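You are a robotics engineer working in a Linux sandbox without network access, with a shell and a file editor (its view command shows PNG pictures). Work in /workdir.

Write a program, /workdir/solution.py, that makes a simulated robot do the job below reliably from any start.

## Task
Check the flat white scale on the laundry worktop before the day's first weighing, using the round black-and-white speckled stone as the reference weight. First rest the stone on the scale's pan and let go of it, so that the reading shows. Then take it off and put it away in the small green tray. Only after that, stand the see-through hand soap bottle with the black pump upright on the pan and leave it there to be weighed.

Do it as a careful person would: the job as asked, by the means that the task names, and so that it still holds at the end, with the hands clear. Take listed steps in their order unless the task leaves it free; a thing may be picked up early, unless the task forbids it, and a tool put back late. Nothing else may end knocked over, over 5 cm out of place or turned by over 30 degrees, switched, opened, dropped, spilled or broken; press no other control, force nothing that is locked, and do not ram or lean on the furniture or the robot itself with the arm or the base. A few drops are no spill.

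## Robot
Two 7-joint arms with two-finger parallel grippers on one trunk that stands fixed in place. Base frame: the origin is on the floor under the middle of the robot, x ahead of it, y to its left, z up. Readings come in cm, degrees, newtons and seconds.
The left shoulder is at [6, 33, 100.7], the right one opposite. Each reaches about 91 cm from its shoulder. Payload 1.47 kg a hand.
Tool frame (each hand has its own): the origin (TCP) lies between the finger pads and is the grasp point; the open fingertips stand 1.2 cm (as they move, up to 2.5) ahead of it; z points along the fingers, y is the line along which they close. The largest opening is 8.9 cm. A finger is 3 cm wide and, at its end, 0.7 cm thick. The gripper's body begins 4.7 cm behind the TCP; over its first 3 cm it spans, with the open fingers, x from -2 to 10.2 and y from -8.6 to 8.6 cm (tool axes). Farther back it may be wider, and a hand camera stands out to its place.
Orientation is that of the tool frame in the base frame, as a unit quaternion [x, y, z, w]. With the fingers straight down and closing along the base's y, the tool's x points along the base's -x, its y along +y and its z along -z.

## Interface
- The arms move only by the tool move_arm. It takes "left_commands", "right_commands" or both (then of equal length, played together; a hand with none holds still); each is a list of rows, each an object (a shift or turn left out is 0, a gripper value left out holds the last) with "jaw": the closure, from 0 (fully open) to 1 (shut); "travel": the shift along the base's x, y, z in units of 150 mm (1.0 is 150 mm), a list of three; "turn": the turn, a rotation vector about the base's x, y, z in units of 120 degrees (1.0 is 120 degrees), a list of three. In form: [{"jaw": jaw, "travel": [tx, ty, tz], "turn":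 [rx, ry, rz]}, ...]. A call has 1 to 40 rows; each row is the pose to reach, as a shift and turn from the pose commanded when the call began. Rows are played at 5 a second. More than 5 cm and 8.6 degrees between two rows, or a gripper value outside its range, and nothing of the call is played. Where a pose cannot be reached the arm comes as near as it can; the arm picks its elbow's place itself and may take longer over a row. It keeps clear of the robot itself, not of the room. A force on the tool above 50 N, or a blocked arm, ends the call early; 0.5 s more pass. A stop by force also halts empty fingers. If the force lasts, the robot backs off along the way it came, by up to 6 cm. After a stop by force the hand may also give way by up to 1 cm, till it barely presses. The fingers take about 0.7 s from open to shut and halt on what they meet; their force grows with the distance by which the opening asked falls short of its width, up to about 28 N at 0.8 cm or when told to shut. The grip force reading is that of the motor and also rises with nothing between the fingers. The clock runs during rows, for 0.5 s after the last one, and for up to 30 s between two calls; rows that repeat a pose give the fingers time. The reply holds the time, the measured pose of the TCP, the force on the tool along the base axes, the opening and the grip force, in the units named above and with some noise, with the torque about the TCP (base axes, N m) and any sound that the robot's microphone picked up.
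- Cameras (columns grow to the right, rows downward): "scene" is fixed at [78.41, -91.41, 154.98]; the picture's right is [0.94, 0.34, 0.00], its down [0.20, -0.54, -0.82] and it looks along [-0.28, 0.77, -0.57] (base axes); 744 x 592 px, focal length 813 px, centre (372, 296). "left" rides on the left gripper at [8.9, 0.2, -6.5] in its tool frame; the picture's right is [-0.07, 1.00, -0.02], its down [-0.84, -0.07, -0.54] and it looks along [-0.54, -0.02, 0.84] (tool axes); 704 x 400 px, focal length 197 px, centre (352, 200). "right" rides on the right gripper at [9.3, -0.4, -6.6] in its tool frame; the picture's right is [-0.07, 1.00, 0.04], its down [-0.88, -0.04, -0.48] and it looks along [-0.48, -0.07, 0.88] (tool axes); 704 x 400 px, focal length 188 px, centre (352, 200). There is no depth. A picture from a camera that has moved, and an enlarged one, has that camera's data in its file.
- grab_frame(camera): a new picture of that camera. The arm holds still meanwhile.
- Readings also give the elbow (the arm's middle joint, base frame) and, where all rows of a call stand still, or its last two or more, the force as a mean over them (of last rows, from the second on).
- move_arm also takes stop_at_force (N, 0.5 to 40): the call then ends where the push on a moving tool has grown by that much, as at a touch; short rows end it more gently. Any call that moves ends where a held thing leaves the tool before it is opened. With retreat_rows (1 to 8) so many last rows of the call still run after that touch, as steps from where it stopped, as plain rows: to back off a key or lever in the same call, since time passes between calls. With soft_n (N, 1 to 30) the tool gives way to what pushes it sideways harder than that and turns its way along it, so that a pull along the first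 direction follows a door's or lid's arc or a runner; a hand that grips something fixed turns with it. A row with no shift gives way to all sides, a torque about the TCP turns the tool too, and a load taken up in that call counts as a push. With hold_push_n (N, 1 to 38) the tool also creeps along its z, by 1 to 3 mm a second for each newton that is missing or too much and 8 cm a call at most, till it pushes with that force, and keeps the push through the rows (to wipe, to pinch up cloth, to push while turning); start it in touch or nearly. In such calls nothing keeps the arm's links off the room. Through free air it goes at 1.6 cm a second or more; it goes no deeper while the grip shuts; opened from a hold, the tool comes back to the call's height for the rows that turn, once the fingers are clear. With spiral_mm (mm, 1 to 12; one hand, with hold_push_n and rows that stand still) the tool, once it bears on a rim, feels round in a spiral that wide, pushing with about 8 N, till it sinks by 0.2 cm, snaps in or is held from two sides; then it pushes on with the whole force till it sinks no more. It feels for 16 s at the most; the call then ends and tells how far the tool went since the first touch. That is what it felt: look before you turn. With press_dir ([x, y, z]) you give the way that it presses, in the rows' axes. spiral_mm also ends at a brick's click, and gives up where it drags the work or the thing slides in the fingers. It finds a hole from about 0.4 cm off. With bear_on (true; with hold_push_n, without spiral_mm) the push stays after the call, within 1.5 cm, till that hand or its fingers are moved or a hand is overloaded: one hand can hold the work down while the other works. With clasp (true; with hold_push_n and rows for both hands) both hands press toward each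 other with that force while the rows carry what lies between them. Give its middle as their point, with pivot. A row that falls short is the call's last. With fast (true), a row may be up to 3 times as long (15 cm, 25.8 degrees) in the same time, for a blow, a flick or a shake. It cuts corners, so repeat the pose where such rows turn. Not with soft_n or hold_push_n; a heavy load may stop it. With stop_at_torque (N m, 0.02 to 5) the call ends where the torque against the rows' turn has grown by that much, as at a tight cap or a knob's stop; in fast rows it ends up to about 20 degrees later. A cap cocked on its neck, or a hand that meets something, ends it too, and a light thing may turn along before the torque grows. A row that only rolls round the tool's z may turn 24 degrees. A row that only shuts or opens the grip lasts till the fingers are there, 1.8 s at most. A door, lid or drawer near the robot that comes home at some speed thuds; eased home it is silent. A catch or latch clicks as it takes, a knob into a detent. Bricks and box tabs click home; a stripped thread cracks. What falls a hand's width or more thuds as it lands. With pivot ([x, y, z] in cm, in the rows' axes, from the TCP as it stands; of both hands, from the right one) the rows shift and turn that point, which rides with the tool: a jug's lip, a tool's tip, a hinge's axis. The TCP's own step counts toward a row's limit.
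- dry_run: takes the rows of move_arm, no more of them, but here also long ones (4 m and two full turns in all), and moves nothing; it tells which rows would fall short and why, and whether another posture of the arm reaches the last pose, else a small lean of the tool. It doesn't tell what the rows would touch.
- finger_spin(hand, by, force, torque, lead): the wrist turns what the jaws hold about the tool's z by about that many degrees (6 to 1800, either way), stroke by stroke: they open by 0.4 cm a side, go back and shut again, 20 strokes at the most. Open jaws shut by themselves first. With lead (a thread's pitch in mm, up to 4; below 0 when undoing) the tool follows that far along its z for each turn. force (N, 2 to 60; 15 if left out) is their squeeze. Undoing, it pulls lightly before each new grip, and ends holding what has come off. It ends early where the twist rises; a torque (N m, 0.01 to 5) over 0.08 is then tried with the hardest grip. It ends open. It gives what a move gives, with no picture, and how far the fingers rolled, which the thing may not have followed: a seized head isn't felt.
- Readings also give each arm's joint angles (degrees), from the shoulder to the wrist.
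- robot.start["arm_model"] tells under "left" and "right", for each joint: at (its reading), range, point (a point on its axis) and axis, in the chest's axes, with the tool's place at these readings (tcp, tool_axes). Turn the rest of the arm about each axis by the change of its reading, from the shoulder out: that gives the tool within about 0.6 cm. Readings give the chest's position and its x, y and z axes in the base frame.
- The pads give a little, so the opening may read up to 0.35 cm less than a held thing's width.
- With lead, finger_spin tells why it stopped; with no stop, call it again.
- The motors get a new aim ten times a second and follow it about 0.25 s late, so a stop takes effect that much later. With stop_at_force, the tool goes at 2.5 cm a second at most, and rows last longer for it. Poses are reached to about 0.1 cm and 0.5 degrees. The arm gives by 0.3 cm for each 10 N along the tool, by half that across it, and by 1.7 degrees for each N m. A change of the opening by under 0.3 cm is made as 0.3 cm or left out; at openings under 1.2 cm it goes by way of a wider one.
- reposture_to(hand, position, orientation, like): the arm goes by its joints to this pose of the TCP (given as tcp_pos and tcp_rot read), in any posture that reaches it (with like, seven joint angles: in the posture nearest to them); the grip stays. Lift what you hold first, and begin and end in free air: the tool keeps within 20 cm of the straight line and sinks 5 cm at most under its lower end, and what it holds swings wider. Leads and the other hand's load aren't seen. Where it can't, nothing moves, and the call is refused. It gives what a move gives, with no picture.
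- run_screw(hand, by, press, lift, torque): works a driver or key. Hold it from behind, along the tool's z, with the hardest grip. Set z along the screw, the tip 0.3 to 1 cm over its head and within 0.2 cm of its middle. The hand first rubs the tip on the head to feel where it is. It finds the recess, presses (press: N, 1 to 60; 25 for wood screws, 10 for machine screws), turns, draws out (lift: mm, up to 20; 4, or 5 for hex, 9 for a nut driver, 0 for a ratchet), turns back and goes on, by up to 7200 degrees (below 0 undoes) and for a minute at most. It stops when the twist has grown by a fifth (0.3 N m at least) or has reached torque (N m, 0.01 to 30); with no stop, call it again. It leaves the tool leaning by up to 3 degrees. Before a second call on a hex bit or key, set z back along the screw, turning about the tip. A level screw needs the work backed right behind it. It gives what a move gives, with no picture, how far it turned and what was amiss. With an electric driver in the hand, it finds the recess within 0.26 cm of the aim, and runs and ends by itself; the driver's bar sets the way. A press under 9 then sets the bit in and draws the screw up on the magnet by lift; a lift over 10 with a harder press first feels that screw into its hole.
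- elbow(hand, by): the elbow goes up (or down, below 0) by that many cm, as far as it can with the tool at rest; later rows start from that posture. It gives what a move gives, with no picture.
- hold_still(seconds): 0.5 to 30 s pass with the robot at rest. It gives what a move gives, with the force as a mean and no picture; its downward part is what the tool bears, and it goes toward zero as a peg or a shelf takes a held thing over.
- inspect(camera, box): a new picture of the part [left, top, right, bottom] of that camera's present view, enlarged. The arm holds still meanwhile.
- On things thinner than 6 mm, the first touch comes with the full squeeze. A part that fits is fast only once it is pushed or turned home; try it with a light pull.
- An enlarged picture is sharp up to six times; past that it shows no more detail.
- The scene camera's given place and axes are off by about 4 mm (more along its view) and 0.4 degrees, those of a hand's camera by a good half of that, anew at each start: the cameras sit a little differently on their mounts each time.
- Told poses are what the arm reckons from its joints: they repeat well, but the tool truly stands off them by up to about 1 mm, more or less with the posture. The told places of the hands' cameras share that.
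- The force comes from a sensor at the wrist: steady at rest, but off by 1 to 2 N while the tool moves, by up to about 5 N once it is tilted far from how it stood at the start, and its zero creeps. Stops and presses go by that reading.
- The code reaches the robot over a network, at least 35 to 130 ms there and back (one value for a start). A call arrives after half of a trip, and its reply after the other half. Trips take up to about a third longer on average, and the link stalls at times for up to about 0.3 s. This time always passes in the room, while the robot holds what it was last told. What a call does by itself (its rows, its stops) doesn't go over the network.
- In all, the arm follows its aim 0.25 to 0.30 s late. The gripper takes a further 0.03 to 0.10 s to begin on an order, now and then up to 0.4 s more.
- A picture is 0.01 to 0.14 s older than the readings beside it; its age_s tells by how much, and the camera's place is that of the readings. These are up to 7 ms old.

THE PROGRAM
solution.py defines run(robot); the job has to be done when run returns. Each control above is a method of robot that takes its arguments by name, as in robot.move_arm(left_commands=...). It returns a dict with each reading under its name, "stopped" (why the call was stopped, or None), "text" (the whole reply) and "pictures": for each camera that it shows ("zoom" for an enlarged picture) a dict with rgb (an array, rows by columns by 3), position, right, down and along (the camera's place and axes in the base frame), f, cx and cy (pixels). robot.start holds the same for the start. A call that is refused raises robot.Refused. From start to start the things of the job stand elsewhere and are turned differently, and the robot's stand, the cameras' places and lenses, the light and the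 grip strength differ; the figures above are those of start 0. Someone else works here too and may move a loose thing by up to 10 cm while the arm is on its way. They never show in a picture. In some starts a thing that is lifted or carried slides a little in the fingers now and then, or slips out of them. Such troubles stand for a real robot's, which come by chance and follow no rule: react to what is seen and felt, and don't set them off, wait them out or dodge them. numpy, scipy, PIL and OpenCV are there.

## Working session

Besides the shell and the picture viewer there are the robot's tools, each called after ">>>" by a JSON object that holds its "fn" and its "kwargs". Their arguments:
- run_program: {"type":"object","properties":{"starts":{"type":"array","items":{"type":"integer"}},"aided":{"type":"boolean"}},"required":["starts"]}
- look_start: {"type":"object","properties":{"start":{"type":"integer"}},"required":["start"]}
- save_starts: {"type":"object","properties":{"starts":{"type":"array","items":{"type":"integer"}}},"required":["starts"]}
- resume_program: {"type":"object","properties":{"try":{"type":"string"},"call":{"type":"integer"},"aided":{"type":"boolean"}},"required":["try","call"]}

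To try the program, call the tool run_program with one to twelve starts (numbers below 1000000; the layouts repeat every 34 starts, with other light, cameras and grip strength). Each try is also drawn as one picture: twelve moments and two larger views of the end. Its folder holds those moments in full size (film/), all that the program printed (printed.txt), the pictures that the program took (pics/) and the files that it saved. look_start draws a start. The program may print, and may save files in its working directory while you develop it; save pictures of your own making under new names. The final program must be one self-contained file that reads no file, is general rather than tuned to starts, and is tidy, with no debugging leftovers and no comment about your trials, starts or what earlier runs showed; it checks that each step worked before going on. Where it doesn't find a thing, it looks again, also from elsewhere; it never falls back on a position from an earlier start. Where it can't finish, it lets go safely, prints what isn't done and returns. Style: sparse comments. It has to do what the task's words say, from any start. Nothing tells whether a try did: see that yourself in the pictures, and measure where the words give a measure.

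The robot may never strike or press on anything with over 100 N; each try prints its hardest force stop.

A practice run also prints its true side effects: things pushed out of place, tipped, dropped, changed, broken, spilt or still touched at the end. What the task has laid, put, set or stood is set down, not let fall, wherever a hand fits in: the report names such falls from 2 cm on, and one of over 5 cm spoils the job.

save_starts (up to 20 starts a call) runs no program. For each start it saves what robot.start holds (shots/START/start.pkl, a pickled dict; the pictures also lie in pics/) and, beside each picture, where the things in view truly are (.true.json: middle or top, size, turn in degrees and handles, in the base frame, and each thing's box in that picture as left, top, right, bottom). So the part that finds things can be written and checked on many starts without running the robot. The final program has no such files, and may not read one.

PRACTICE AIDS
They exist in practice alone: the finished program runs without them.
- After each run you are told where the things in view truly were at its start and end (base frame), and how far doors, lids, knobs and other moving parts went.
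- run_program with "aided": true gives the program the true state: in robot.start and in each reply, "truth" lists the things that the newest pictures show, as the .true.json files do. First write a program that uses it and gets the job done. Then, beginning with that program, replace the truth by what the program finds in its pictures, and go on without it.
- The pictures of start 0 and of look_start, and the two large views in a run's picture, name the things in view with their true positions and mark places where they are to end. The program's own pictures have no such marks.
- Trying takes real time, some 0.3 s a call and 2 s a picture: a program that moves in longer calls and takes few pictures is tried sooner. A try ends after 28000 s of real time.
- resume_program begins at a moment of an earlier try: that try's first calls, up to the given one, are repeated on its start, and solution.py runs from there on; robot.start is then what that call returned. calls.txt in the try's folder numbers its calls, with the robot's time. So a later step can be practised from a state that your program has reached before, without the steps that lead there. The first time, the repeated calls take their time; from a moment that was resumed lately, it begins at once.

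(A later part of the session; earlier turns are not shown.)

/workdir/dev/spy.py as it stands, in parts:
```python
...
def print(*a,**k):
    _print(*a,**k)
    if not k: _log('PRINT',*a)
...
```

>>> {"fn": "run_program", "kwargs": {"starts": [2063,2064,2065,2067,2068,2069,2070,2071,2072,2073,2086,2093]}}

```text
start 2063: the program ran to its end; ended at 277 s after 207 calls; force stops 0; side effects: none; picture: runs/043_start2063/film.png
truly, at the start (base frame, cm): massage stone middle [44.2, -58.9, 92.3], turned -17.0 degrees; bench scale pan top [31.1, -80.1, 91.8], turned -150.0 degrees; trinket tray middle [61.4, -64.2, 90.8], turned -70.0 degrees; hand soap bottle middle [11.8, -95.1, 99.2], turned -132.0 degrees; bench scale tare button middle [21.1, -73.9, 91.9], slid to -0.0 (shut 0.0, open 0.2)
truly, at the end (base frame, cm): massage stone middle [61.3, -64.0, 92.7], turned 52.0 degrees; bench scale pan top [31.1, -80.1, 91.8], turned -150.0 degrees; trinket tray middle [61.4, -64.2, 90.8], turned -70.0 degrees; hand soap bottle middle [31.0, -80.1, 101.0], turned -119.0 degrees; hand soap pump middle [30.1, -79.8, 111.9], slid to -0.0 (shut 0.0, open 1.1); bench scale tare button middle [21.1, -73.9, 91.9], slid to -0.0 (shut 0.0, open 0.2); refill beaker middle [10.5, -83.1, 93.8], turned 43.0 degrees; bench scale middle [30.2, -78.6, 90.9], turned -150.0 degrees; shampoo canister tap middle [23.8, -99.4, 111.5], turned to 0.0 degrees (shut 0.0, open 90.0); refill beaker middle [-4.2, -96.6, 93.8], turned 43.0 degrees
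truly, parts that move: bench scale tare button slides from 0 (shut) to 2 (open) mm: -0 at the start, -0 to -0 on the way, -0 at the end; hand soap pump slides from 0 (shut) to 11 (open) mm: -0 at the start, -0 to -0 on the way, -0 at the end; shampoo canister tap turns from 0 (shut) to 90 (open) degrees: 0 at the start, 0 to 0 on the way, 0 at the end; shower gel canister tap turns from 0 (shut) to 90 (open) degrees: 0 at the start, 0 to 0 on the way, 0 at the end; laundry unit third top drawer slides from 0 (shut) to 390 (open) mm: 0 at the start, 0 to 0 on the way, 0 at the end; laundry unit third third drawer slides from 0 (shut) to 390 (open) mm: 0 at the start, 0 to 0 on the way, 0 at the end
Trying again: the bottle slipped from the fingers.
Done.

start 2064: the program ran to its end; ended at 236 s after 179 calls; force stops 0; side effects: none; picture: runs/043_start2064/film.png
truly, at the start (base frame, cm): massage stone middle [47.1, -35.3, 91.6], turned -22.0 degrees; bench scale pan top [51.1, -56.6, 91.2], turned -135.0 degrees; trinket tray middle [73.2, -41.4, 90.2], turned -132.0 degrees; hand soap bottle middle [29.7, -63.2, 98.5], turned -145.0 degrees; hand soap pump middle [28.9, -62.6, 109.4], slid to -0.0 (shut 0.0, open 1.1); bench scale tare button middle [39.9, -53.2, 91.3], slid to -0.0 (shut 0.0, open 0.2); bench scale middle [49.8, -55.3, 90.3], turned -135.0 degrees; refill beaker middle [20.7, -70.4, 93.1], turned 51.0 degrees; linen guest cloth middle [70.2, -15.0, 89.4], its own corners [[71.9, -32.5, 89.4], [87.2, -14.2, 89.5], [68.9, 1.5, 89.4], [53.5, -16.8, 89.5]], 100% lying open; shampoo canister tap middle [36.2, -84.6, 110.8], turned to 0.0 degrees (shut 0.0, open 90.0)
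truly, at the end (base frame, cm): massage stone middle [73.4, -40.9, 92.0], turned -5.0 degrees; bench scale pan top [51.1, -56.6, 91.2], turned -135.0 degrees; trinket tray middle [73.2, -41.4, 90.2], turned -132.0 degrees; hand soap bottle middle [51.1, -56.4, 100.3], turned -83.0 degrees; hand soap pump middle [50.2, -56.8, 111.2], slid to -0.0 (shut 0.0, open 1.1); bench scale tare button middle [39.9, -53.2, 91.3], slid to -0.0 (shut 0.0, open 0.2); bench scale middle [49.8, -55.3, 90.3], turned -135.0 degrees; linen guest cloth middle [70.2, -15.0, 89.4], its own corners [[71.9, -32.5, 89.4], [87.2, -14.2, 89.5], [68.9, 1.5, 89.4], [53.5, -16.8, 89.5]], 100% lying open; laundry unit third top drawer middle [60.1, -38.6, 74.2], slid to 0.0 (shut 0.0, open 39.0); refill beaker middle [20.7, -70.4, 93.1], turned 51.0 degrees
truly, parts that move: hand soap pump slides from 0 (shut) to 11 (open) mm: -0 at the start, -0 to -0 on the way, -0 at the end; bench scale tare button slides from 0 (shut) to 2 (open) mm: -0 at the start, -0 to -0 on the way, -0 at the end; shampoo canister tap turns from 0 (shut) to 90 (open) degrees: 0 at the start, 0 to 0 on the way, 0 at the end; shower gel canister tap turns from 0 (shut) to 90 (open) degrees: 0 at the start, 0 to 0 on the way, 0 at the end; laundry unit third top drawer slides from 0 (shut) to 390 (open) mm: 0 at the start, 0 to 0 on the way, 0 at the end; laundry unit third third drawer slides from 0 (shut) to 390 (open) mm: 0 at the start, 0 to 0 on the way, 0 at the end
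Done.

start 2065: the program ran to its end; ended at 255 s after 181 calls; force stops 0; side effects: none; picture: runs/043_start2065/film.png
truly, at the start (base frame, cm): massage stone middle [57.6, -13.6, 91.7], turned -74.0 degrees; bench scale pan top [63.9, -33.1, 91.3], turned -96.0 degrees; trinket tray middle [73.5, -10.9, 90.3], turned 168.0 degrees; hand soap bottle middle [56.6, -71.2, 98.7], turned 109.0 degrees; bench scale tare button middle [52.9, -37.4, 91.4], slid to -0.0 (shut 0.0, open 0.2); bench scale middle [62.1, -32.9, 90.4], turned -96.0 degrees; refill beaker middle [58.7, -62.7, 93.3], turned 84.0 degrees; hand soap pump middle [57.4, -70.6, 109.5], slid to -0.0 (shut 0.0, open 1.1); press dial middle [67.2, 37.9, 93.0], turned to 0.0 degrees (shut 0.0, open 180.0)
truly, at the end (base frame, cm): massage stone middle [73.6, -11.1, 92.1], turned -96.0 degrees; bench scale pan top [63.9, -33.1, 91.3], turned -96.0 degrees; trinket tray middle [73.5, -10.9, 90.3], turned 168.0 degrees; hand soap bottle middle [64.0, -33.6, 100.5], turned 108.0 degrees; hand soap pump middle [64.8, -33.0, 111.3], slid to -0.0 (shut 0.0, open 1.1); bench scale tare button middle [52.9, -37.4, 91.4], slid to -0.0 (shut 0.0, open 0.2); bench scale middle [62.1, -32.9, 90.4], turned -96.0 degrees
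truly, parts that move: bench scale tare button slides from 0 (shut) to 2 (open) mm: -0 at the start, -0 to -0 on the way, -0 at the end; hand soap pump slides from 0 (shut) to 11 (open) mm: -0 at the start, -0 to -0 on the way, -0 at the end; press dial turns from 0 (shut) to 180 (open) degrees: 0 at the start, 0 to 0 on the way, 0 at the end; shampoo canister tap turns from 0 (shut) to 90 (open) degrees: 0 at the start, 0 to 0 on the way, 0 at the end; shower gel canister tap turns from 0 (shut) to 90 (open) degrees: 0 at the start, 0 to 0 on the way, 0 at the end; laundry unit third top drawer slides from 0 (shut) to 390 (open) mm: 0 at the start, 0 to 0 on the way, 0 at the end; laundry unit third third drawer slides from 0 (shut) to 390 (open) mm: 47.7 at the start, 47.7 to 47.7 on the way, 47.7 at the end
Done.

start 2067: the program ran to its end; ended at 220 s after 181 calls; force stops 0; side effects: none; picture: runs/043_start2067/film.png
truly, at the start (base frame, cm): massage stone middle [62.2, -23.4, 93.2], turned 65.0 degrees; bench scale pan top [69.8, -37.9, 92.7], turned -85.0 degrees; trinket tray middle [75.3, -21.5, 91.7], turned -5.0 degrees; hand soap bottle middle [77.5, -53.7, 100.1], turned -18.0 degrees
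truly, at the end (base frame, cm): massage stone middle [74.9, -21.8, 93.6], turned 100.0 degrees; bench scale pan top [69.8, -37.9, 92.7], turned -85.0 degrees; trinket tray middle [75.3, -21.5, 91.7], turned -5.0 degrees; hand soap bottle middle [69.7, -37.9, 101.9], turned -3.0 degrees; bench scale tare button middle [59.9, -44.3, 92.9], slid to -0.0 (shut 0.0, open 0.2); hand soap pump middle [70.0, -38.8, 112.8], slid to -0.0 (shut 0.0, open 1.1); bench scale middle [68.0, -38.1, 91.8], turned -85.0 degrees; refill beaker middle [65.6, -67.9, 94.7], turned 89.0 degrees; folded duster middle [66.0, -32.8, 73.1]
truly, parts that move: bench scale tare button slides from 0 (shut) to 2 (open) mm: -0 at the start, -0 to -0 on the way, -0 at the end; hand soap pump slides from 0 (shut) to 11 (open) mm: -0 at the start, -0 to -0 on the way, -0 at the end; shampoo canister tap turns from 0 (shut) to 90 (open) degrees: 0 at the start, 0 to 0 on the way, 0 at the end; shower gel canister tap turns from 0 (shut) to 90 (open) degrees: 0 at the start, 0 to 0 on the way, 0 at the end; laundry unit third top drawer slides from 0 (shut) to 390 (open) mm: 40.3 at the start, 40.3 to 40.3 on the way, 40.3 at the end; laundry unit third third drawer slides from 0 (shut) to 390 (open) mm: 0 at the start, 0 to 0 on the way, 0 at the end
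Done.

start 2068: the program ran to its end; ended at 243 s after 179 calls; force stops 0; side effects: none; picture: runs/043_start2068/film.png
truly, at the start (base frame, cm): massage stone middle [64.7, 17.4, 91.3], turned 10.0 degrees; bench scale pan top [79.5, 29.8, 90.9], turned -36.0 degrees; trinket tray middle [59.1, 46.4, 89.9], turned -85.0 degrees; hand soap bottle middle [82.0, 10.7, 98.3], turned 94.0 degrees; linen guest cloth middle [39.5, 57.7, 89.2], its own corners [[57.1, 58.0, 89.2], [40.0, 74.8, 89.2], [22.9, 57.7, 89.2], [40.0, 40.9, 89.2]], 100% lying open
truly, at the end (base frame, cm): massage stone middle [59.2, 46.3, 91.7], turned 21.0 degrees; bench scale pan top [79.5, 29.8, 90.9], turned -36.0 degrees; trinket tray middle [59.1, 46.4, 89.9], turned -85.0 degrees; hand soap bottle middle [79.6, 29.6, 100.1], turned 101.0 degrees; hand soap pump middle [80.5, 30.1, 111.0], slid to -0.0 (shut 0.0, open 1.1); bench scale tare button middle [78.0, 18.1, 91.0], slid to -0.0 (shut 0.0, open 0.2); bench scale middle [78.5, 28.3, 90.0], turned -36.0 degrees; refill beaker middle [93.7, 3.8, 92.9], turned -179.0 degrees; welcome tray middle [29.7, -63.5, 86.8], turned 137.0 degrees; lid middle [12.4, -74.6, 93.9], turned 137.0 degrees; lid middle [16.7, -78.7, 93.9], turned 137.0 degrees; shampoo canister tap middle [106.2, 18.3, 110.6], turned to 0.0 degrees (shut 0.0, open 90.0)
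truly, parts that move: hand soap pump slides from 0 (shut) to 11 (open) mm: -0 at the start, -0 to -0 on the way, -0 at the end; bench scale tare button slides from 0 (shut) to 2 (open) mm: -0 at the start, -0 to -0 on the way, -0 at the end; shampoo canister tap turns from 0 (shut) to 90 (open) degrees: 0 at the start, 0 to 0 on the way, 0 at the end; laundry unit third top drawer slides from 0 (shut) to 390 (open) mm: 0 at the start, 0 to 0 on the way, 0 at the end; laundry unit third third drawer slides from 0 (shut) to 390 (open) mm: 56.8 at the start, 56.8 to 56.8 on the way, 56.8 at the end
Done.

start 2069: the program ran to its end; ended at 252 s after 201 calls; force stops 0; side effects: none; picture: runs/043_start2069/film.png
truly, at the start (base frame, cm): massage stone middle [64.2, -25.2, 92.4], turned 170.0 degrees; bench scale pan top [69.1, -47.6, 92.0], turned -97.0 degrees; trinket tray middle [78.4, -27.3, 91.0], turned 79.0 degrees; hand soap bottle middle [67.3, -62.8, 99.3], turned -55.0 degrees
truly, at the end (base frame, cm): massage stone middle [78.6, -27.3, 92.8], turned -178.0 degrees; bench scale pan top [69.1, -47.6, 92.0], turned -97.0 degrees; trinket tray middle [78.4, -27.3, 91.0], turned 79.0 degrees; hand soap bottle middle [69.1, -47.6, 101.1], turned -35.0 degrees; bench scale tare button middle [58.1, -51.8, 92.1], slid to -0.0 (shut 0.0, open 0.2); hand soap pump middle [68.8, -48.5, 112.0], slid to -0.0 (shut 0.0, open 1.1); bench scale middle [67.3, -47.4, 91.1], turned -97.0 degrees; refill beaker middle [60.6, -76.8, 93.9], turned 83.0 degrees
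truly, parts that move: bench scale tare button slides from 0 (shut) to 2 (open) mm: -0 at the start, -0 to -0 on the way, -0 at the end; hand soap pump slides from 0 (shut) to 11 (open) mm: -0 at the start, -0 to -0 on the way, -0 at the end; shampoo canister tap turns from 0 (shut) to 90 (open) degrees: 0 at the start, 0 to 0 on the way, 0 at the end; shower gel canister tap turns from 0 (shut) to 90 (open) degrees: 0 at the start, 0 to 0 on the way, 0 at the end; laundry unit third top drawer slides from 0 (shut) to 390 (open) mm: 0 at the start, 0 to 0 on the way, 0 at the end; laundry unit third third drawer slides from 0 (shut) to 390 (open) mm: 71.5 at the start, 71.5 to 71.5 on the way, 71.5 at the end
Trying again: the bottle isn't held firmly.
Done.

start 2070: the program ran to its end; ended at 294 s after 221 calls; force stops 0; side effects: none; picture: runs/043_start2070/film.png
truly, at the start (base frame, cm): massage stone middle [0.5, 68.0, 92.7], turned 92.0 degrees; bench scale pan top [33.8, 85.1, 92.2], turned 22.0 degrees; trinket tray middle [0.9, 93.8, 91.2], turned 85.0 degrees; hand soap bottle middle [67.5, 86.7, 99.6], turned 176.0 degrees; linen guest cloth middle [-18.2, 75.5, 90.5], its own corners [[-6.2, 88.2, 90.5], [-30.0, 87.7, 90.5], [-29.7, 63.5, 90.5], [-5.8, 64.1, 90.6]], 100% lying open; bench scale middle [34.4, 83.4, 91.3], turned 22.0 degrees; check stamp middle [0.9, 106.5, 94.2], turned 2.0 degrees; laundry unit third top drawer middle [6.5, 77.3, 75.3], slid to 6.15 (shut 0.0, open 39.0); ink pad middle [20.0, 105.7, 91.1], turned 149.0 degrees; bench scale tare button middle [42.8, 77.5, 92.3], slid to -0.0 (shut 0.0, open 0.2); folded duster middle [5.8, 70.5, 72.6]
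truly, at the end (base frame, cm): massage stone middle [0.7, 94.0, 93.1], turned -168.0 degrees; bench scale pan top [33.8, 85.1, 92.2], turned 22.0 degrees; trinket tray middle [0.9, 93.8, 91.2], turned 85.0 degrees; hand soap bottle middle [34.4, 85.0, 101.4], turned 162.0 degrees; hand soap pump middle [34.4, 86.0, 112.3], slid to -0.0 (shut 0.0, open 1.1); bench scale tare button middle [42.8, 77.5, 92.3], slid to -0.0 (shut 0.0, open 0.2); refill beaker middle [56.1, 74.7, 94.2], turned -178.0 degrees; bench scale middle [34.4, 83.4, 91.3], turned 22.0 degrees; shampoo canister tap middle [56.6, 95.8, 111.9], turned to 0.0 degrees (shut 0.0, open 90.0); lid middle [57.7, -36.3, 95.2], turned -178.0 degrees; refill beaker middle [76.1, 75.6, 94.2], turned -178.0 degrees; body lotion bottle middle [57.7, -36.3, 91.3], turned -178.0 degrees; folded duster middle [21.2, 71.1, 72.6]; lid middle [63.7, -36.0, 95.2], turned -178.0 degrees
truly, parts that move: laundry unit third top drawer slides from 0 (shut) to 390 (open) mm: 61.5 at the start, 61.5 to 61.5 on the way, 61.5 at the end; bench scale tare button slides from 0 (shut) to 2 (open) mm: -0 at the start, -0 to -0 on the way, -0 at the end; press dial turns from 0 (shut) to 180 (open) degrees: 0 at the start, 0 to 0 on the way, 0 at the end; shampoo canister tap turns from 0 (shut) to 90 (open) degrees: 0 at the start, 0 to 0 on the way, 0 at the end; hand soap pump slides from 0 (shut) to 11 (open) mm: -0 at the start, -0 to -0 on the way, -0 at the end; shower gel canister tap turns from 0 (shut) to 90 (open) degrees: 0 at the start, 0 to 0 on the way, 0 at the end; laundry unit third third drawer slides from 0 (shut) to 390 (open) mm: 0 at the start, 0 to 0 on the way, 0 at the end
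Trying again: the bottle isn't held firmly.
Done.

start 2071: the program ran to its end; ended at 243 s after 184 calls; force stops 0; side effects: none; picture: runs/043_start2071/film.png
truly, at the start (base frame, cm): massage stone middle [56.5, 0.7, 92.4], turned -86.0 degrees; bench scale pan top [72.4, -21.0, 92.0], turned -113.0 degrees; trinket tray middle [81.5, 5.7, 91.0], turned -177.0 degrees; hand soap bottle middle [74.9, -39.0, 99.4], turned -131.0 degrees; bench scale tare button middle [60.6, -22.0, 92.1], slid to -0.0 (shut 0.0, open 0.2)
truly, at the end (base frame, cm): massage stone middle [81.8, 5.6, 92.8], turned -124.0 degrees; bench scale pan top [72.4, -21.0, 92.0], turned -113.0 degrees; trinket tray middle [81.5, 5.7, 91.0], turned -177.0 degrees; hand soap bottle middle [72.4, -20.8, 101.2], turned -70.0 degrees; hand soap pump middle [71.6, -21.4, 112.0], slid to -0.0 (shut 0.0, open 1.1); bench scale tare button middle [60.6, -22.0, 92.1], slid to -0.0 (shut 0.0, open 0.2); bench scale middle [70.7, -20.3, 91.1], turned -113.0 degrees; refill beaker middle [59.6, -47.2, 94.0], turned 85.0 degrees
truly, parts that move: bench scale tare button slides from 0 (shut) to 2 (open) mm: -0 at the start, -0 to -0 on the way, -0 at the end; hand soap pump slides from 0 (shut) to 11 (open) mm: -0 at the start, -0 to -0 on the way, -0 at the end; shampoo canister tap turns from 0 (shut) to 90 (open) degrees: 0 at the start, 0 to 0 on the way, 0 at the end; shower gel canister tap turns from 0 (shut) to 90 (open) degrees: 0 at the start, 0 to 0 on the way, 0 at the end; laundry unit third top drawer slides from 0 (shut) to 390 (open) mm: 0 at the start, 0 to 0 on the way, 0 at the end; laundry unit third third drawer slides from 0 (shut)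 to 390 (open) mm: 0 at the start, 0 to 0 on the way, 0 at the end
Done.

start 2072: the program ran to its end; ended at 242 s after 179 calls; force stops 0; side effects: none; picture: runs/043_start2072/film.png
truly, at the start (base frame, cm): massage stone middle [40.1, -49.8, 91.6], turned -50.0 degrees; bench scale pan top [54.6, -67.3, 91.2], turned -136.0 degrees; trinket tray middle [84.0, -43.3, 90.2], turned -99.0 degrees; hand soap bottle middle [41.9, -78.8, 98.5], turned 20.0 degrees; bench scale tare button middle [43.4, -63.6, 91.3], slid to -0.0 (shut 0.0, open 0.2); linen guest cloth middle [70.9, -21.4, 89.4], its own corners [[71.5, -38.9, 89.4], [87.9, -21.6, 89.5], [70.6, -4.8, 89.4], [54.1, -22.1, 89.5]], 100% lying open; bench scale middle [53.3, -66.0, 90.3], turned -136.0 degrees; hand soap pump middle [42.5, -79.6, 109.4], slid to -0.0 (shut 0.0, open 1.1)
truly, at the end (base frame, cm): massage stone middle [84.0, -43.0, 92.0], turned 19.0 degrees; bench scale pan top [54.6, -67.3, 91.2], turned -136.0 degrees; trinket tray middle [84.0, -43.3, 90.2], turned -99.0 degrees; hand soap bottle middle [54.9, -66.9, 100.3], turned 25.0 degrees; hand soap pump middle [55.5, -67.7, 111.2], slid to -0.0 (shut 0.0, open 1.1); bench scale tare button middle [43.4, -63.6, 91.3], slid to -0.0 (shut 0.0, open 0.2); bench scale middle [53.3, -66.0, 90.3], turned -136.0 degrees; laundry unit third top drawer middle [59.4, -44.3, 74.2], slid to 0.0 (shut 0.0, open 39.0); linen guest cloth middle [70.9, -21.4, 89.4], its own corners [[71.5, -38.9, 89.4], [87.9, -21.6, 89.5], [70.6, -4.8, 89.4], [54.1, -22.1, 89.5]], 100% lying open; refill beaker middle [18.0, -73.5, 93.1], turned 48.0 degrees; shampoo canister tap middle [32.6, -88.7, 110.8], turned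 to 0.0 degrees (shut 0.0, open 90.0)
truly, parts that move: bench scale tare button slides from 0 (shut) to 2 (open) mm: -0 at the start, -0 to -0 on the way, -0 at the end; hand soap pump slides from 0 (shut) to 11 (open) mm: -0 at the start, -0 to -0 on the way, -0 at the end; shampoo canister tap turns from 0 (shut) to 90 (open) degrees: 0 at the start, 0 to 0 on the way, 0 at the end; shower gel canister tap turns from 0 (shut) to 90 (open) degrees: 0 at the start, 0 to 0 on the way, 0 at the end; press dial turns from 0 (shut) to 180 (open) degrees: 0 at the start, 0 to 0 on the way, 0 at the end; laundry unit third top drawer slides from 0 (shut) to 390 (open) mm: 0 at the start, 0 to 0 on the way, 0 at the end; laundry unit third third drawer slides from 0 (shut) to 390 (open) mm: 0 at the start, 0 to 0 on the way, 0 at the end
Done.

start 2073: the program ran to its end; ended at 236 s after 181 calls; force stops 0; side effects: none; picture: runs/043_start2073/film.png
truly, at the start (base frame, cm): massage stone middle [58.9, -14.0, 92.7], turned -123.0 degrees; bench scale pan top [71.1, -33.3, 92.3], turned -106.0 degrees; trinket tray middle [72.8, -10.6, 91.3], turned -85.0 degrees; hand soap bottle middle [88.2, -45.3, 99.7], turned 113.0 degrees; bench scale tare button middle [59.6, -35.7, 92.4], slid to -0.0 (shut 0.0, open 0.2); bench scale middle [69.4, -32.8, 91.4], turned -106.0 degrees; linen guest cloth middle [69.0, 10.8, 90.6], its own corners [[81.6, -1.3, 90.6], [81.3, 22.6, 90.6], [57.1, 22.4, 90.6], [57.5, -1.5, 90.6]], 100% lying open
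truly, at the end (base frame, cm): massage stone middle [72.8, -10.8, 93.1], turned -134.0 degrees; bench scale pan top [71.1, -33.3, 92.3], turned -106.0 degrees; trinket tray middle [72.8, -10.6, 91.3], turned -85.0 degrees; hand soap bottle middle [70.7, -33.1, 101.5], turned 122.0 degrees; hand soap pump middle [71.4, -32.4, 112.3], slid to -0.0 (shut 0.0, open 1.1); bench scale tare button middle [59.6, -35.7, 92.4], slid to -0.0 (shut 0.0, open 0.2); bench scale middle [69.4, -32.8, 91.4], turned -106.0 degrees; folded duster middle [64.1, -28.5, 72.7]; folded duster middle [63.7, -13.1, 72.7]; laundry unit third top drawer middle [70.4, -13.8, 75.4], slid to 6.36 (shut 0.0, open 39.0); press dial middle [61.4, 37.4, 94.0], turned to 0.0 degrees (shut 0.0, open 180.0)
truly, parts that move: bench scale tare button slides from 0 (shut) to 2 (open) mm: -0 at the start, -0 to -0 on the way, -0 at the end; press dial turns from 0 (shut) to 180 (open) degrees: 0 at the start, 0 to 0 on the way, 0 at the end; shampoo canister tap turns from 0 (shut) to 90 (open) degrees: 0 at the start, 0 to 0 on the way, 0 at the end; hand soap pump slides from 0 (shut) to 11 (open) mm: -0 at the start, -0 to -0 on the way, -0 at the end; shower gel canister tap turns from 0 (shut) to 90 (open) degrees: 0 at the start, 0 to 0 on the way, 0 at the end; laundry unit third top drawer slides from 0 (shut) to 390 (open) mm: 63.6 at the start, 63.6 to 63.6 on the way, 63.6 at the end; laundry unit third third drawer slides from 0 (shut) to 390 (open) mm: 0 at the start, 0 to 0 on the way, 0 at the end
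Done.

start 2086: the program ran to its end; ended at 264 s after 196 calls; force stops 0; side effects: none; picture: runs/043_start2086/film.png
truly, at the start (base frame, cm): massage stone middle [54.7, 5.3, 93.1], turned -103.0 degrees; bench scale pan top [66.9, -30.5, 92.7], turned -98.0 degrees; trinket tray middle [75.6, 1.4, 91.7], turned -54.0 degrees; hand soap bottle middle [61.9, -68.5, 100.1], turned -142.0 degrees; bench scale tare button middle [55.8, -34.4, 92.8], slid to -0.0 (shut 0.0, open 0.2); refill beaker middle [53.8, -46.9, 94.7], turned 83.0 degrees
truly, at the end (base frame, cm): massage stone middle [76.1, 1.2, 93.5], turned -111.0 degrees; bench scale pan top [66.9, -30.5, 92.7], turned -98.0 degrees; trinket tray middle [75.6, 1.4, 91.7], turned -54.0 degrees; hand soap bottle middle [66.8, -30.2, 101.9], turned -145.0 degrees; hand soap pump middle [66.0, -29.6, 112.8], slid to -0.0 (shut 0.0, open 1.1); bench scale tare button middle [55.8, -34.4, 92.8], slid to -0.0 (shut 0.0, open 0.2); bench scale middle [65.1, -30.2, 91.8], turned -98.0 degrees; refill beaker middle [53.8, -46.9, 94.7], turned 83.0 degrees; shampoo canister tap middle [74.5, -50.7, 112.4], turned to 0.0 degrees (shut 0.0, open 90.0); press dial middle [62.7, 53.8, 94.4], turned to 0.0 degrees (shut 0.0, open 180.0)
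truly, parts that move: bench scale tare button slides from 0 (shut) to 2 (open) mm: -0 at the start, -0 to -0 on the way, -0 at the end; press dial turns from 0 (shut) to 180 (open) degrees: 0 at the start, 0 to 0 on the way, 0 at the end; shampoo canister tap turns from 0 (shut) to 90 (open) degrees: 0 at the start, 0 to 0 on the way, 0 at the end; hand soap pump slides from 0 (shut) to 11 (open) mm: -0 at the start, -0 to -0 on the way, -0 at the end; shower gel canister tap turns from 0 (shut) to 90 (open) degrees: 0 at the start, 0 to 0 on the way, 0 at the end; laundry unit third top drawer slides from 0 (shut) to 390 (open) mm: 0 at the start, 0 to 0 on the way, 0 at the end; laundry unit third third drawer slides from 0 (shut) to 390 (open) mm: 0 at the start, 0 to 0 on the way, 0 at the end
Done.

start 2093: the program ran to its end; ended at 231 s after 184 calls; force stops 0; side effects: none; picture: runs/043_start2093/film.png
truly, at the start (base frame, cm): massage stone middle [65.8, -13.4, 92.2], turned 72.0 degrees; bench scale pan top [78.3, -40.1, 91.7], turned -79.0 degrees; trinket tray middle [78.3, -19.1, 90.7], turned 93.0 degrees; hand soap bottle middle [77.4, -59.7, 99.1], turned 38.0 degrees; linen guest cloth middle [69.4, 9.8, 90.0], its own corners [[81.7, -2.8, 90.0], [82.1, 21.1, 90.0], [58.0, 21.8, 90.0], [57.5, -2.1, 90.1]], 100% lying open; bench scale tare button middle [69.1, -47.5, 91.8], slid to -0.0 (shut 0.0, open 0.2)
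truly, at the end (base frame, cm): massage stone middle [78.2, -18.9, 92.6], turned 37.0 degrees; bench scale pan top [78.3, -40.1, 91.7], turned -79.0 degrees; trinket tray middle [78.3, -19.1, 90.7], turned 93.0 degrees; hand soap bottle middle [78.2, -40.1, 100.9], turned 51.0 degrees; bench scale tare button middle [69.1, -47.5, 91.8], slid to -0.0 (shut 0.0, open 0.2); hand soap pump middle [79.1, -40.5, 111.8], slid to -0.0 (shut 0.0, open 1.1); bench scale middle [76.5, -40.5, 90.8], turned -79.0 degrees; refill beaker middle [65.8, -66.6, 93.7], turned 36.0 degrees; shampoo canister tap middle [86.6, -65.8, 111.4], turned to 0.0 degrees (shut 0.0, open 90.0); press dial middle [62.8, 36.6, 93.4], turned to 0.0 degrees (shut 0.0, open 180.0)
truly, parts that move: bench scale tare button slides from 0 (shut) to 2 (open) mm: -0 at the start, -0 to -0 on the way, -0 at the end; press dial turns from 0 (shut) to 180 (open) degrees: 0 at the start, 0 to 0 on the way, 0 at the end; hand soap pump slides from 0 (shut) to 11 (open) mm: -0 at the start, -0 to -0 on the way, -0 at the end; shampoo canister tap turns from 0 (shut) to 90 (open) degrees: 0 at the start, 0 to 0 on the way, 0 at the end; shower gel canister tap turns from 0 (shut) to 90 (open) degrees: 0 at the start, 0 to 0 on the way, 0 at the end; laundry unit third top drawer slides from 0 (shut) to 390 (open) mm: 36 at the start, 36 to 36 on the way, 36 at the end; laundry unit third third drawer slides from 0 (shut) to 390 (open) mm: 54.1 at the start, 54.1 to 54.1 on the way, 54.1 at the end
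Done.
```

```bash
cd /workdir/dev && cat > o_.py <<'E'
import glob,cv2,numpy as np,os
cells=[]
for d in sorted(glob.glob('../runs/04[23]_start*')):
    z=sorted(glob.glob(d+'/pics/*_zoom.png')); n=[int(os.path.basename(f)[:3]) for f in z]
    single=[f for f,k in zip(z,n) if sum(abs(k-m)<=5 for m in n)==1]
    k=int(os.path.basename(single[0])[:3])
    hands=sorted(glob.glob(d+'/pics/*_right.png')+glob.glob(d+'/pics/*_left.png'))
    h=[f for f in hands if int(os.path.basename(f)[:3])<k][-1]
    a=[cv2.resize(cv2.imread(h)[0:320,152:552],(175,140)),cv2.resize(cv2.imread(single[0])[:,102:602],(175,140)),
       cv2.resize(cv2.imread(hands[-1])[0:320,152:552],(175,140)),cv2.resize(cv2.imread(single[-1])[:,102:602],(175,140))]
    c=np.hstack(a); cv2.putText(c,d[-4:],(3,14),0,.5,(0,255,255),1); cells.append(c); print(d,len(single))
cells.append(cells[0]*0)
cv2.imwrite('a.png',np.vstack([np.hstack(cells[i:i+2]) for i in range(0,14,2)]))
E
python o_.py; cmp ../solution.py ../runs/043_start2093/solution.py && echo same; grep -n "#" ../solution.py; python -m pyflakes ../solution.py 2>&1 | head -3
```

```text
../runs/042_start2087 2
../runs/043_start2063 2
../runs/043_start2064 2
../runs/043_start2065 2
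../runs/043_start2067 2
../runs/043_start2068 2
../runs/043_start2069 2
../runs/043_start2070 2
../runs/043_start2071 2
../runs/043_start2072 2
../runs/043_start2073 2
../runs/043_start2086 2
../runs/043_start2093 2
same
28:# ---------------------------------------------------------------- geometry
84:# ---------------------------------------------------------------- pictures
165:# ---------------------------------------------------------------- finding things
446:# ---------------------------------------------------------------- the room and the arms
447:# A tool pose is (x, y, z, azimuth, tilt): the fingers point down and lean by the tilt toward the
448:# azimuth, which is also the camera's side. Moving bodies are sets of balls (x, y, z, radius).
521:                 solid(self.worktop, (10, -300, 52), (100, 300, 200))]  # wall cabinets with a door ajar
695:# ---------------------------------------------------------------- the job
701:FINDERS = {  # with the least score that counts as found
714:# `height` is the grip's above the thing's foot; `tilt` and `retreat` (ahead, left, up) hold where it is set down.
788:        # The camera rides on the hand, so its first picture tells where the point shows now.
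python3.13: No module named pyflakes
```

View /workdir/runs/043_start2063/film.png

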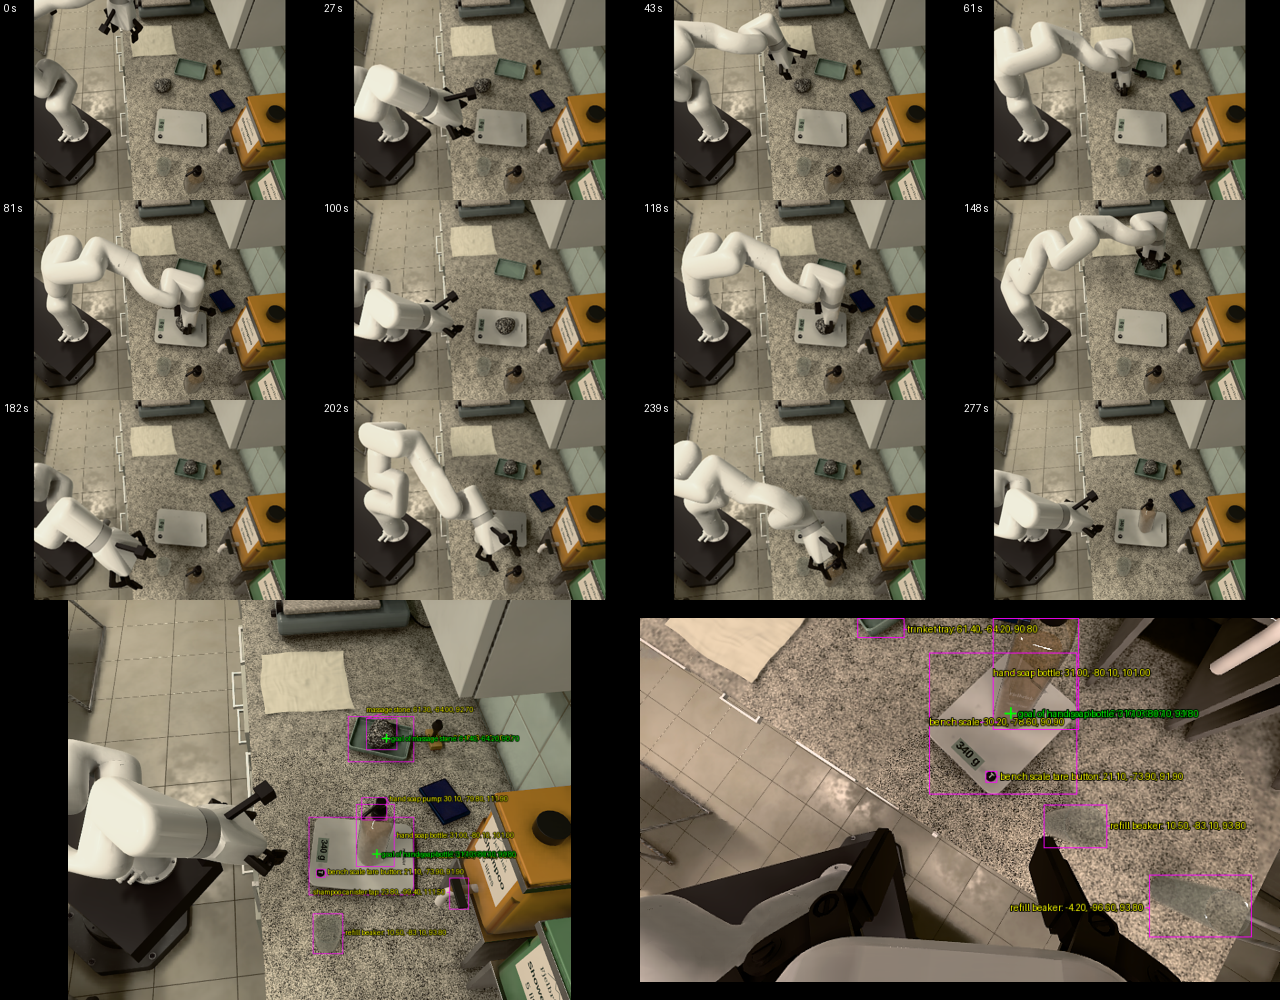

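View /workdir/dev/a.png

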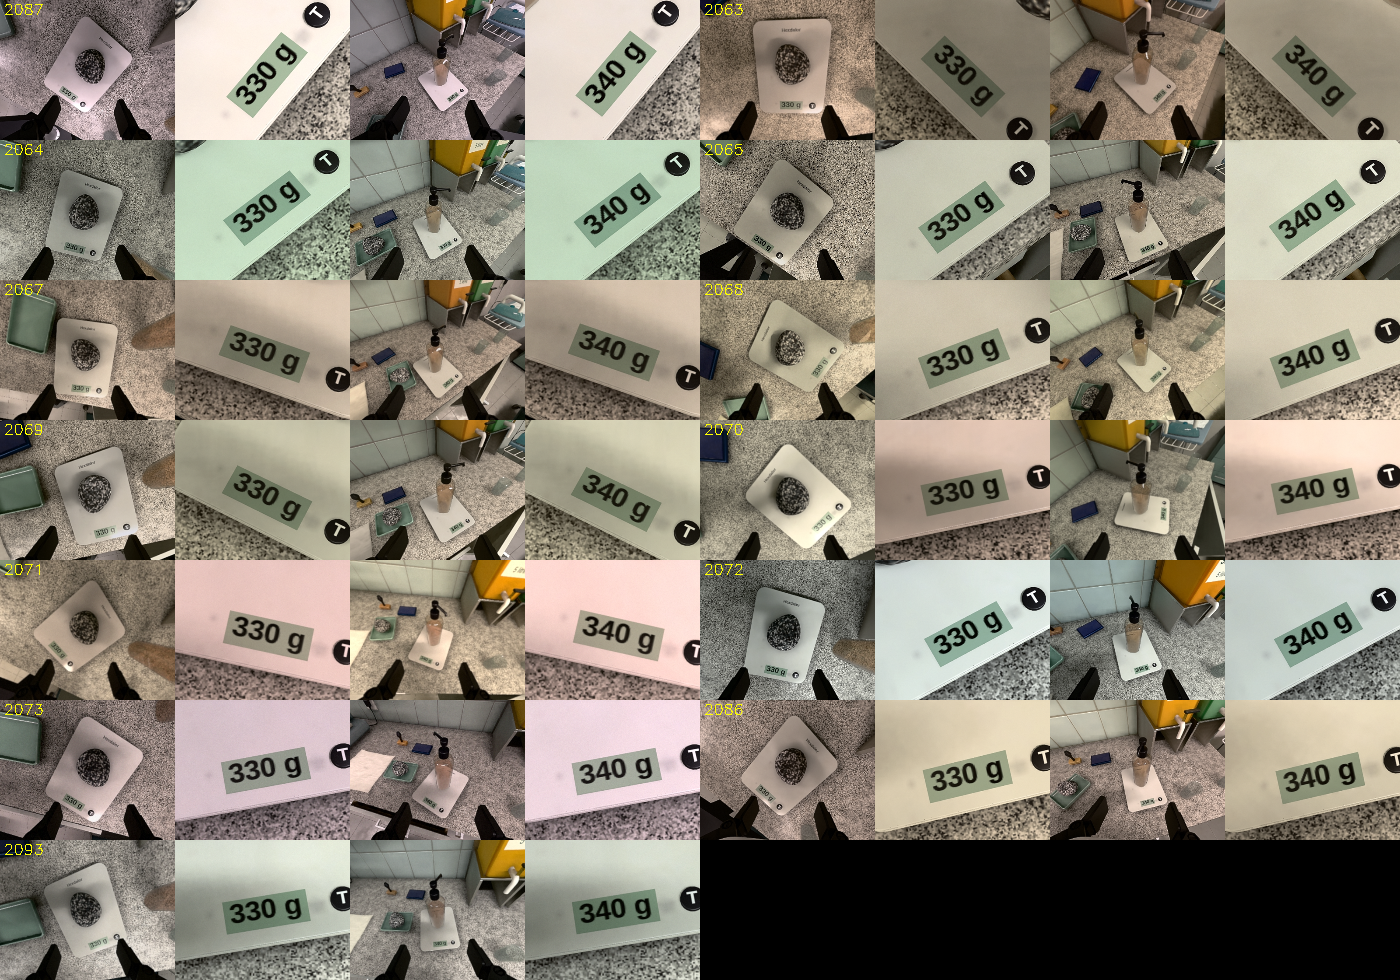

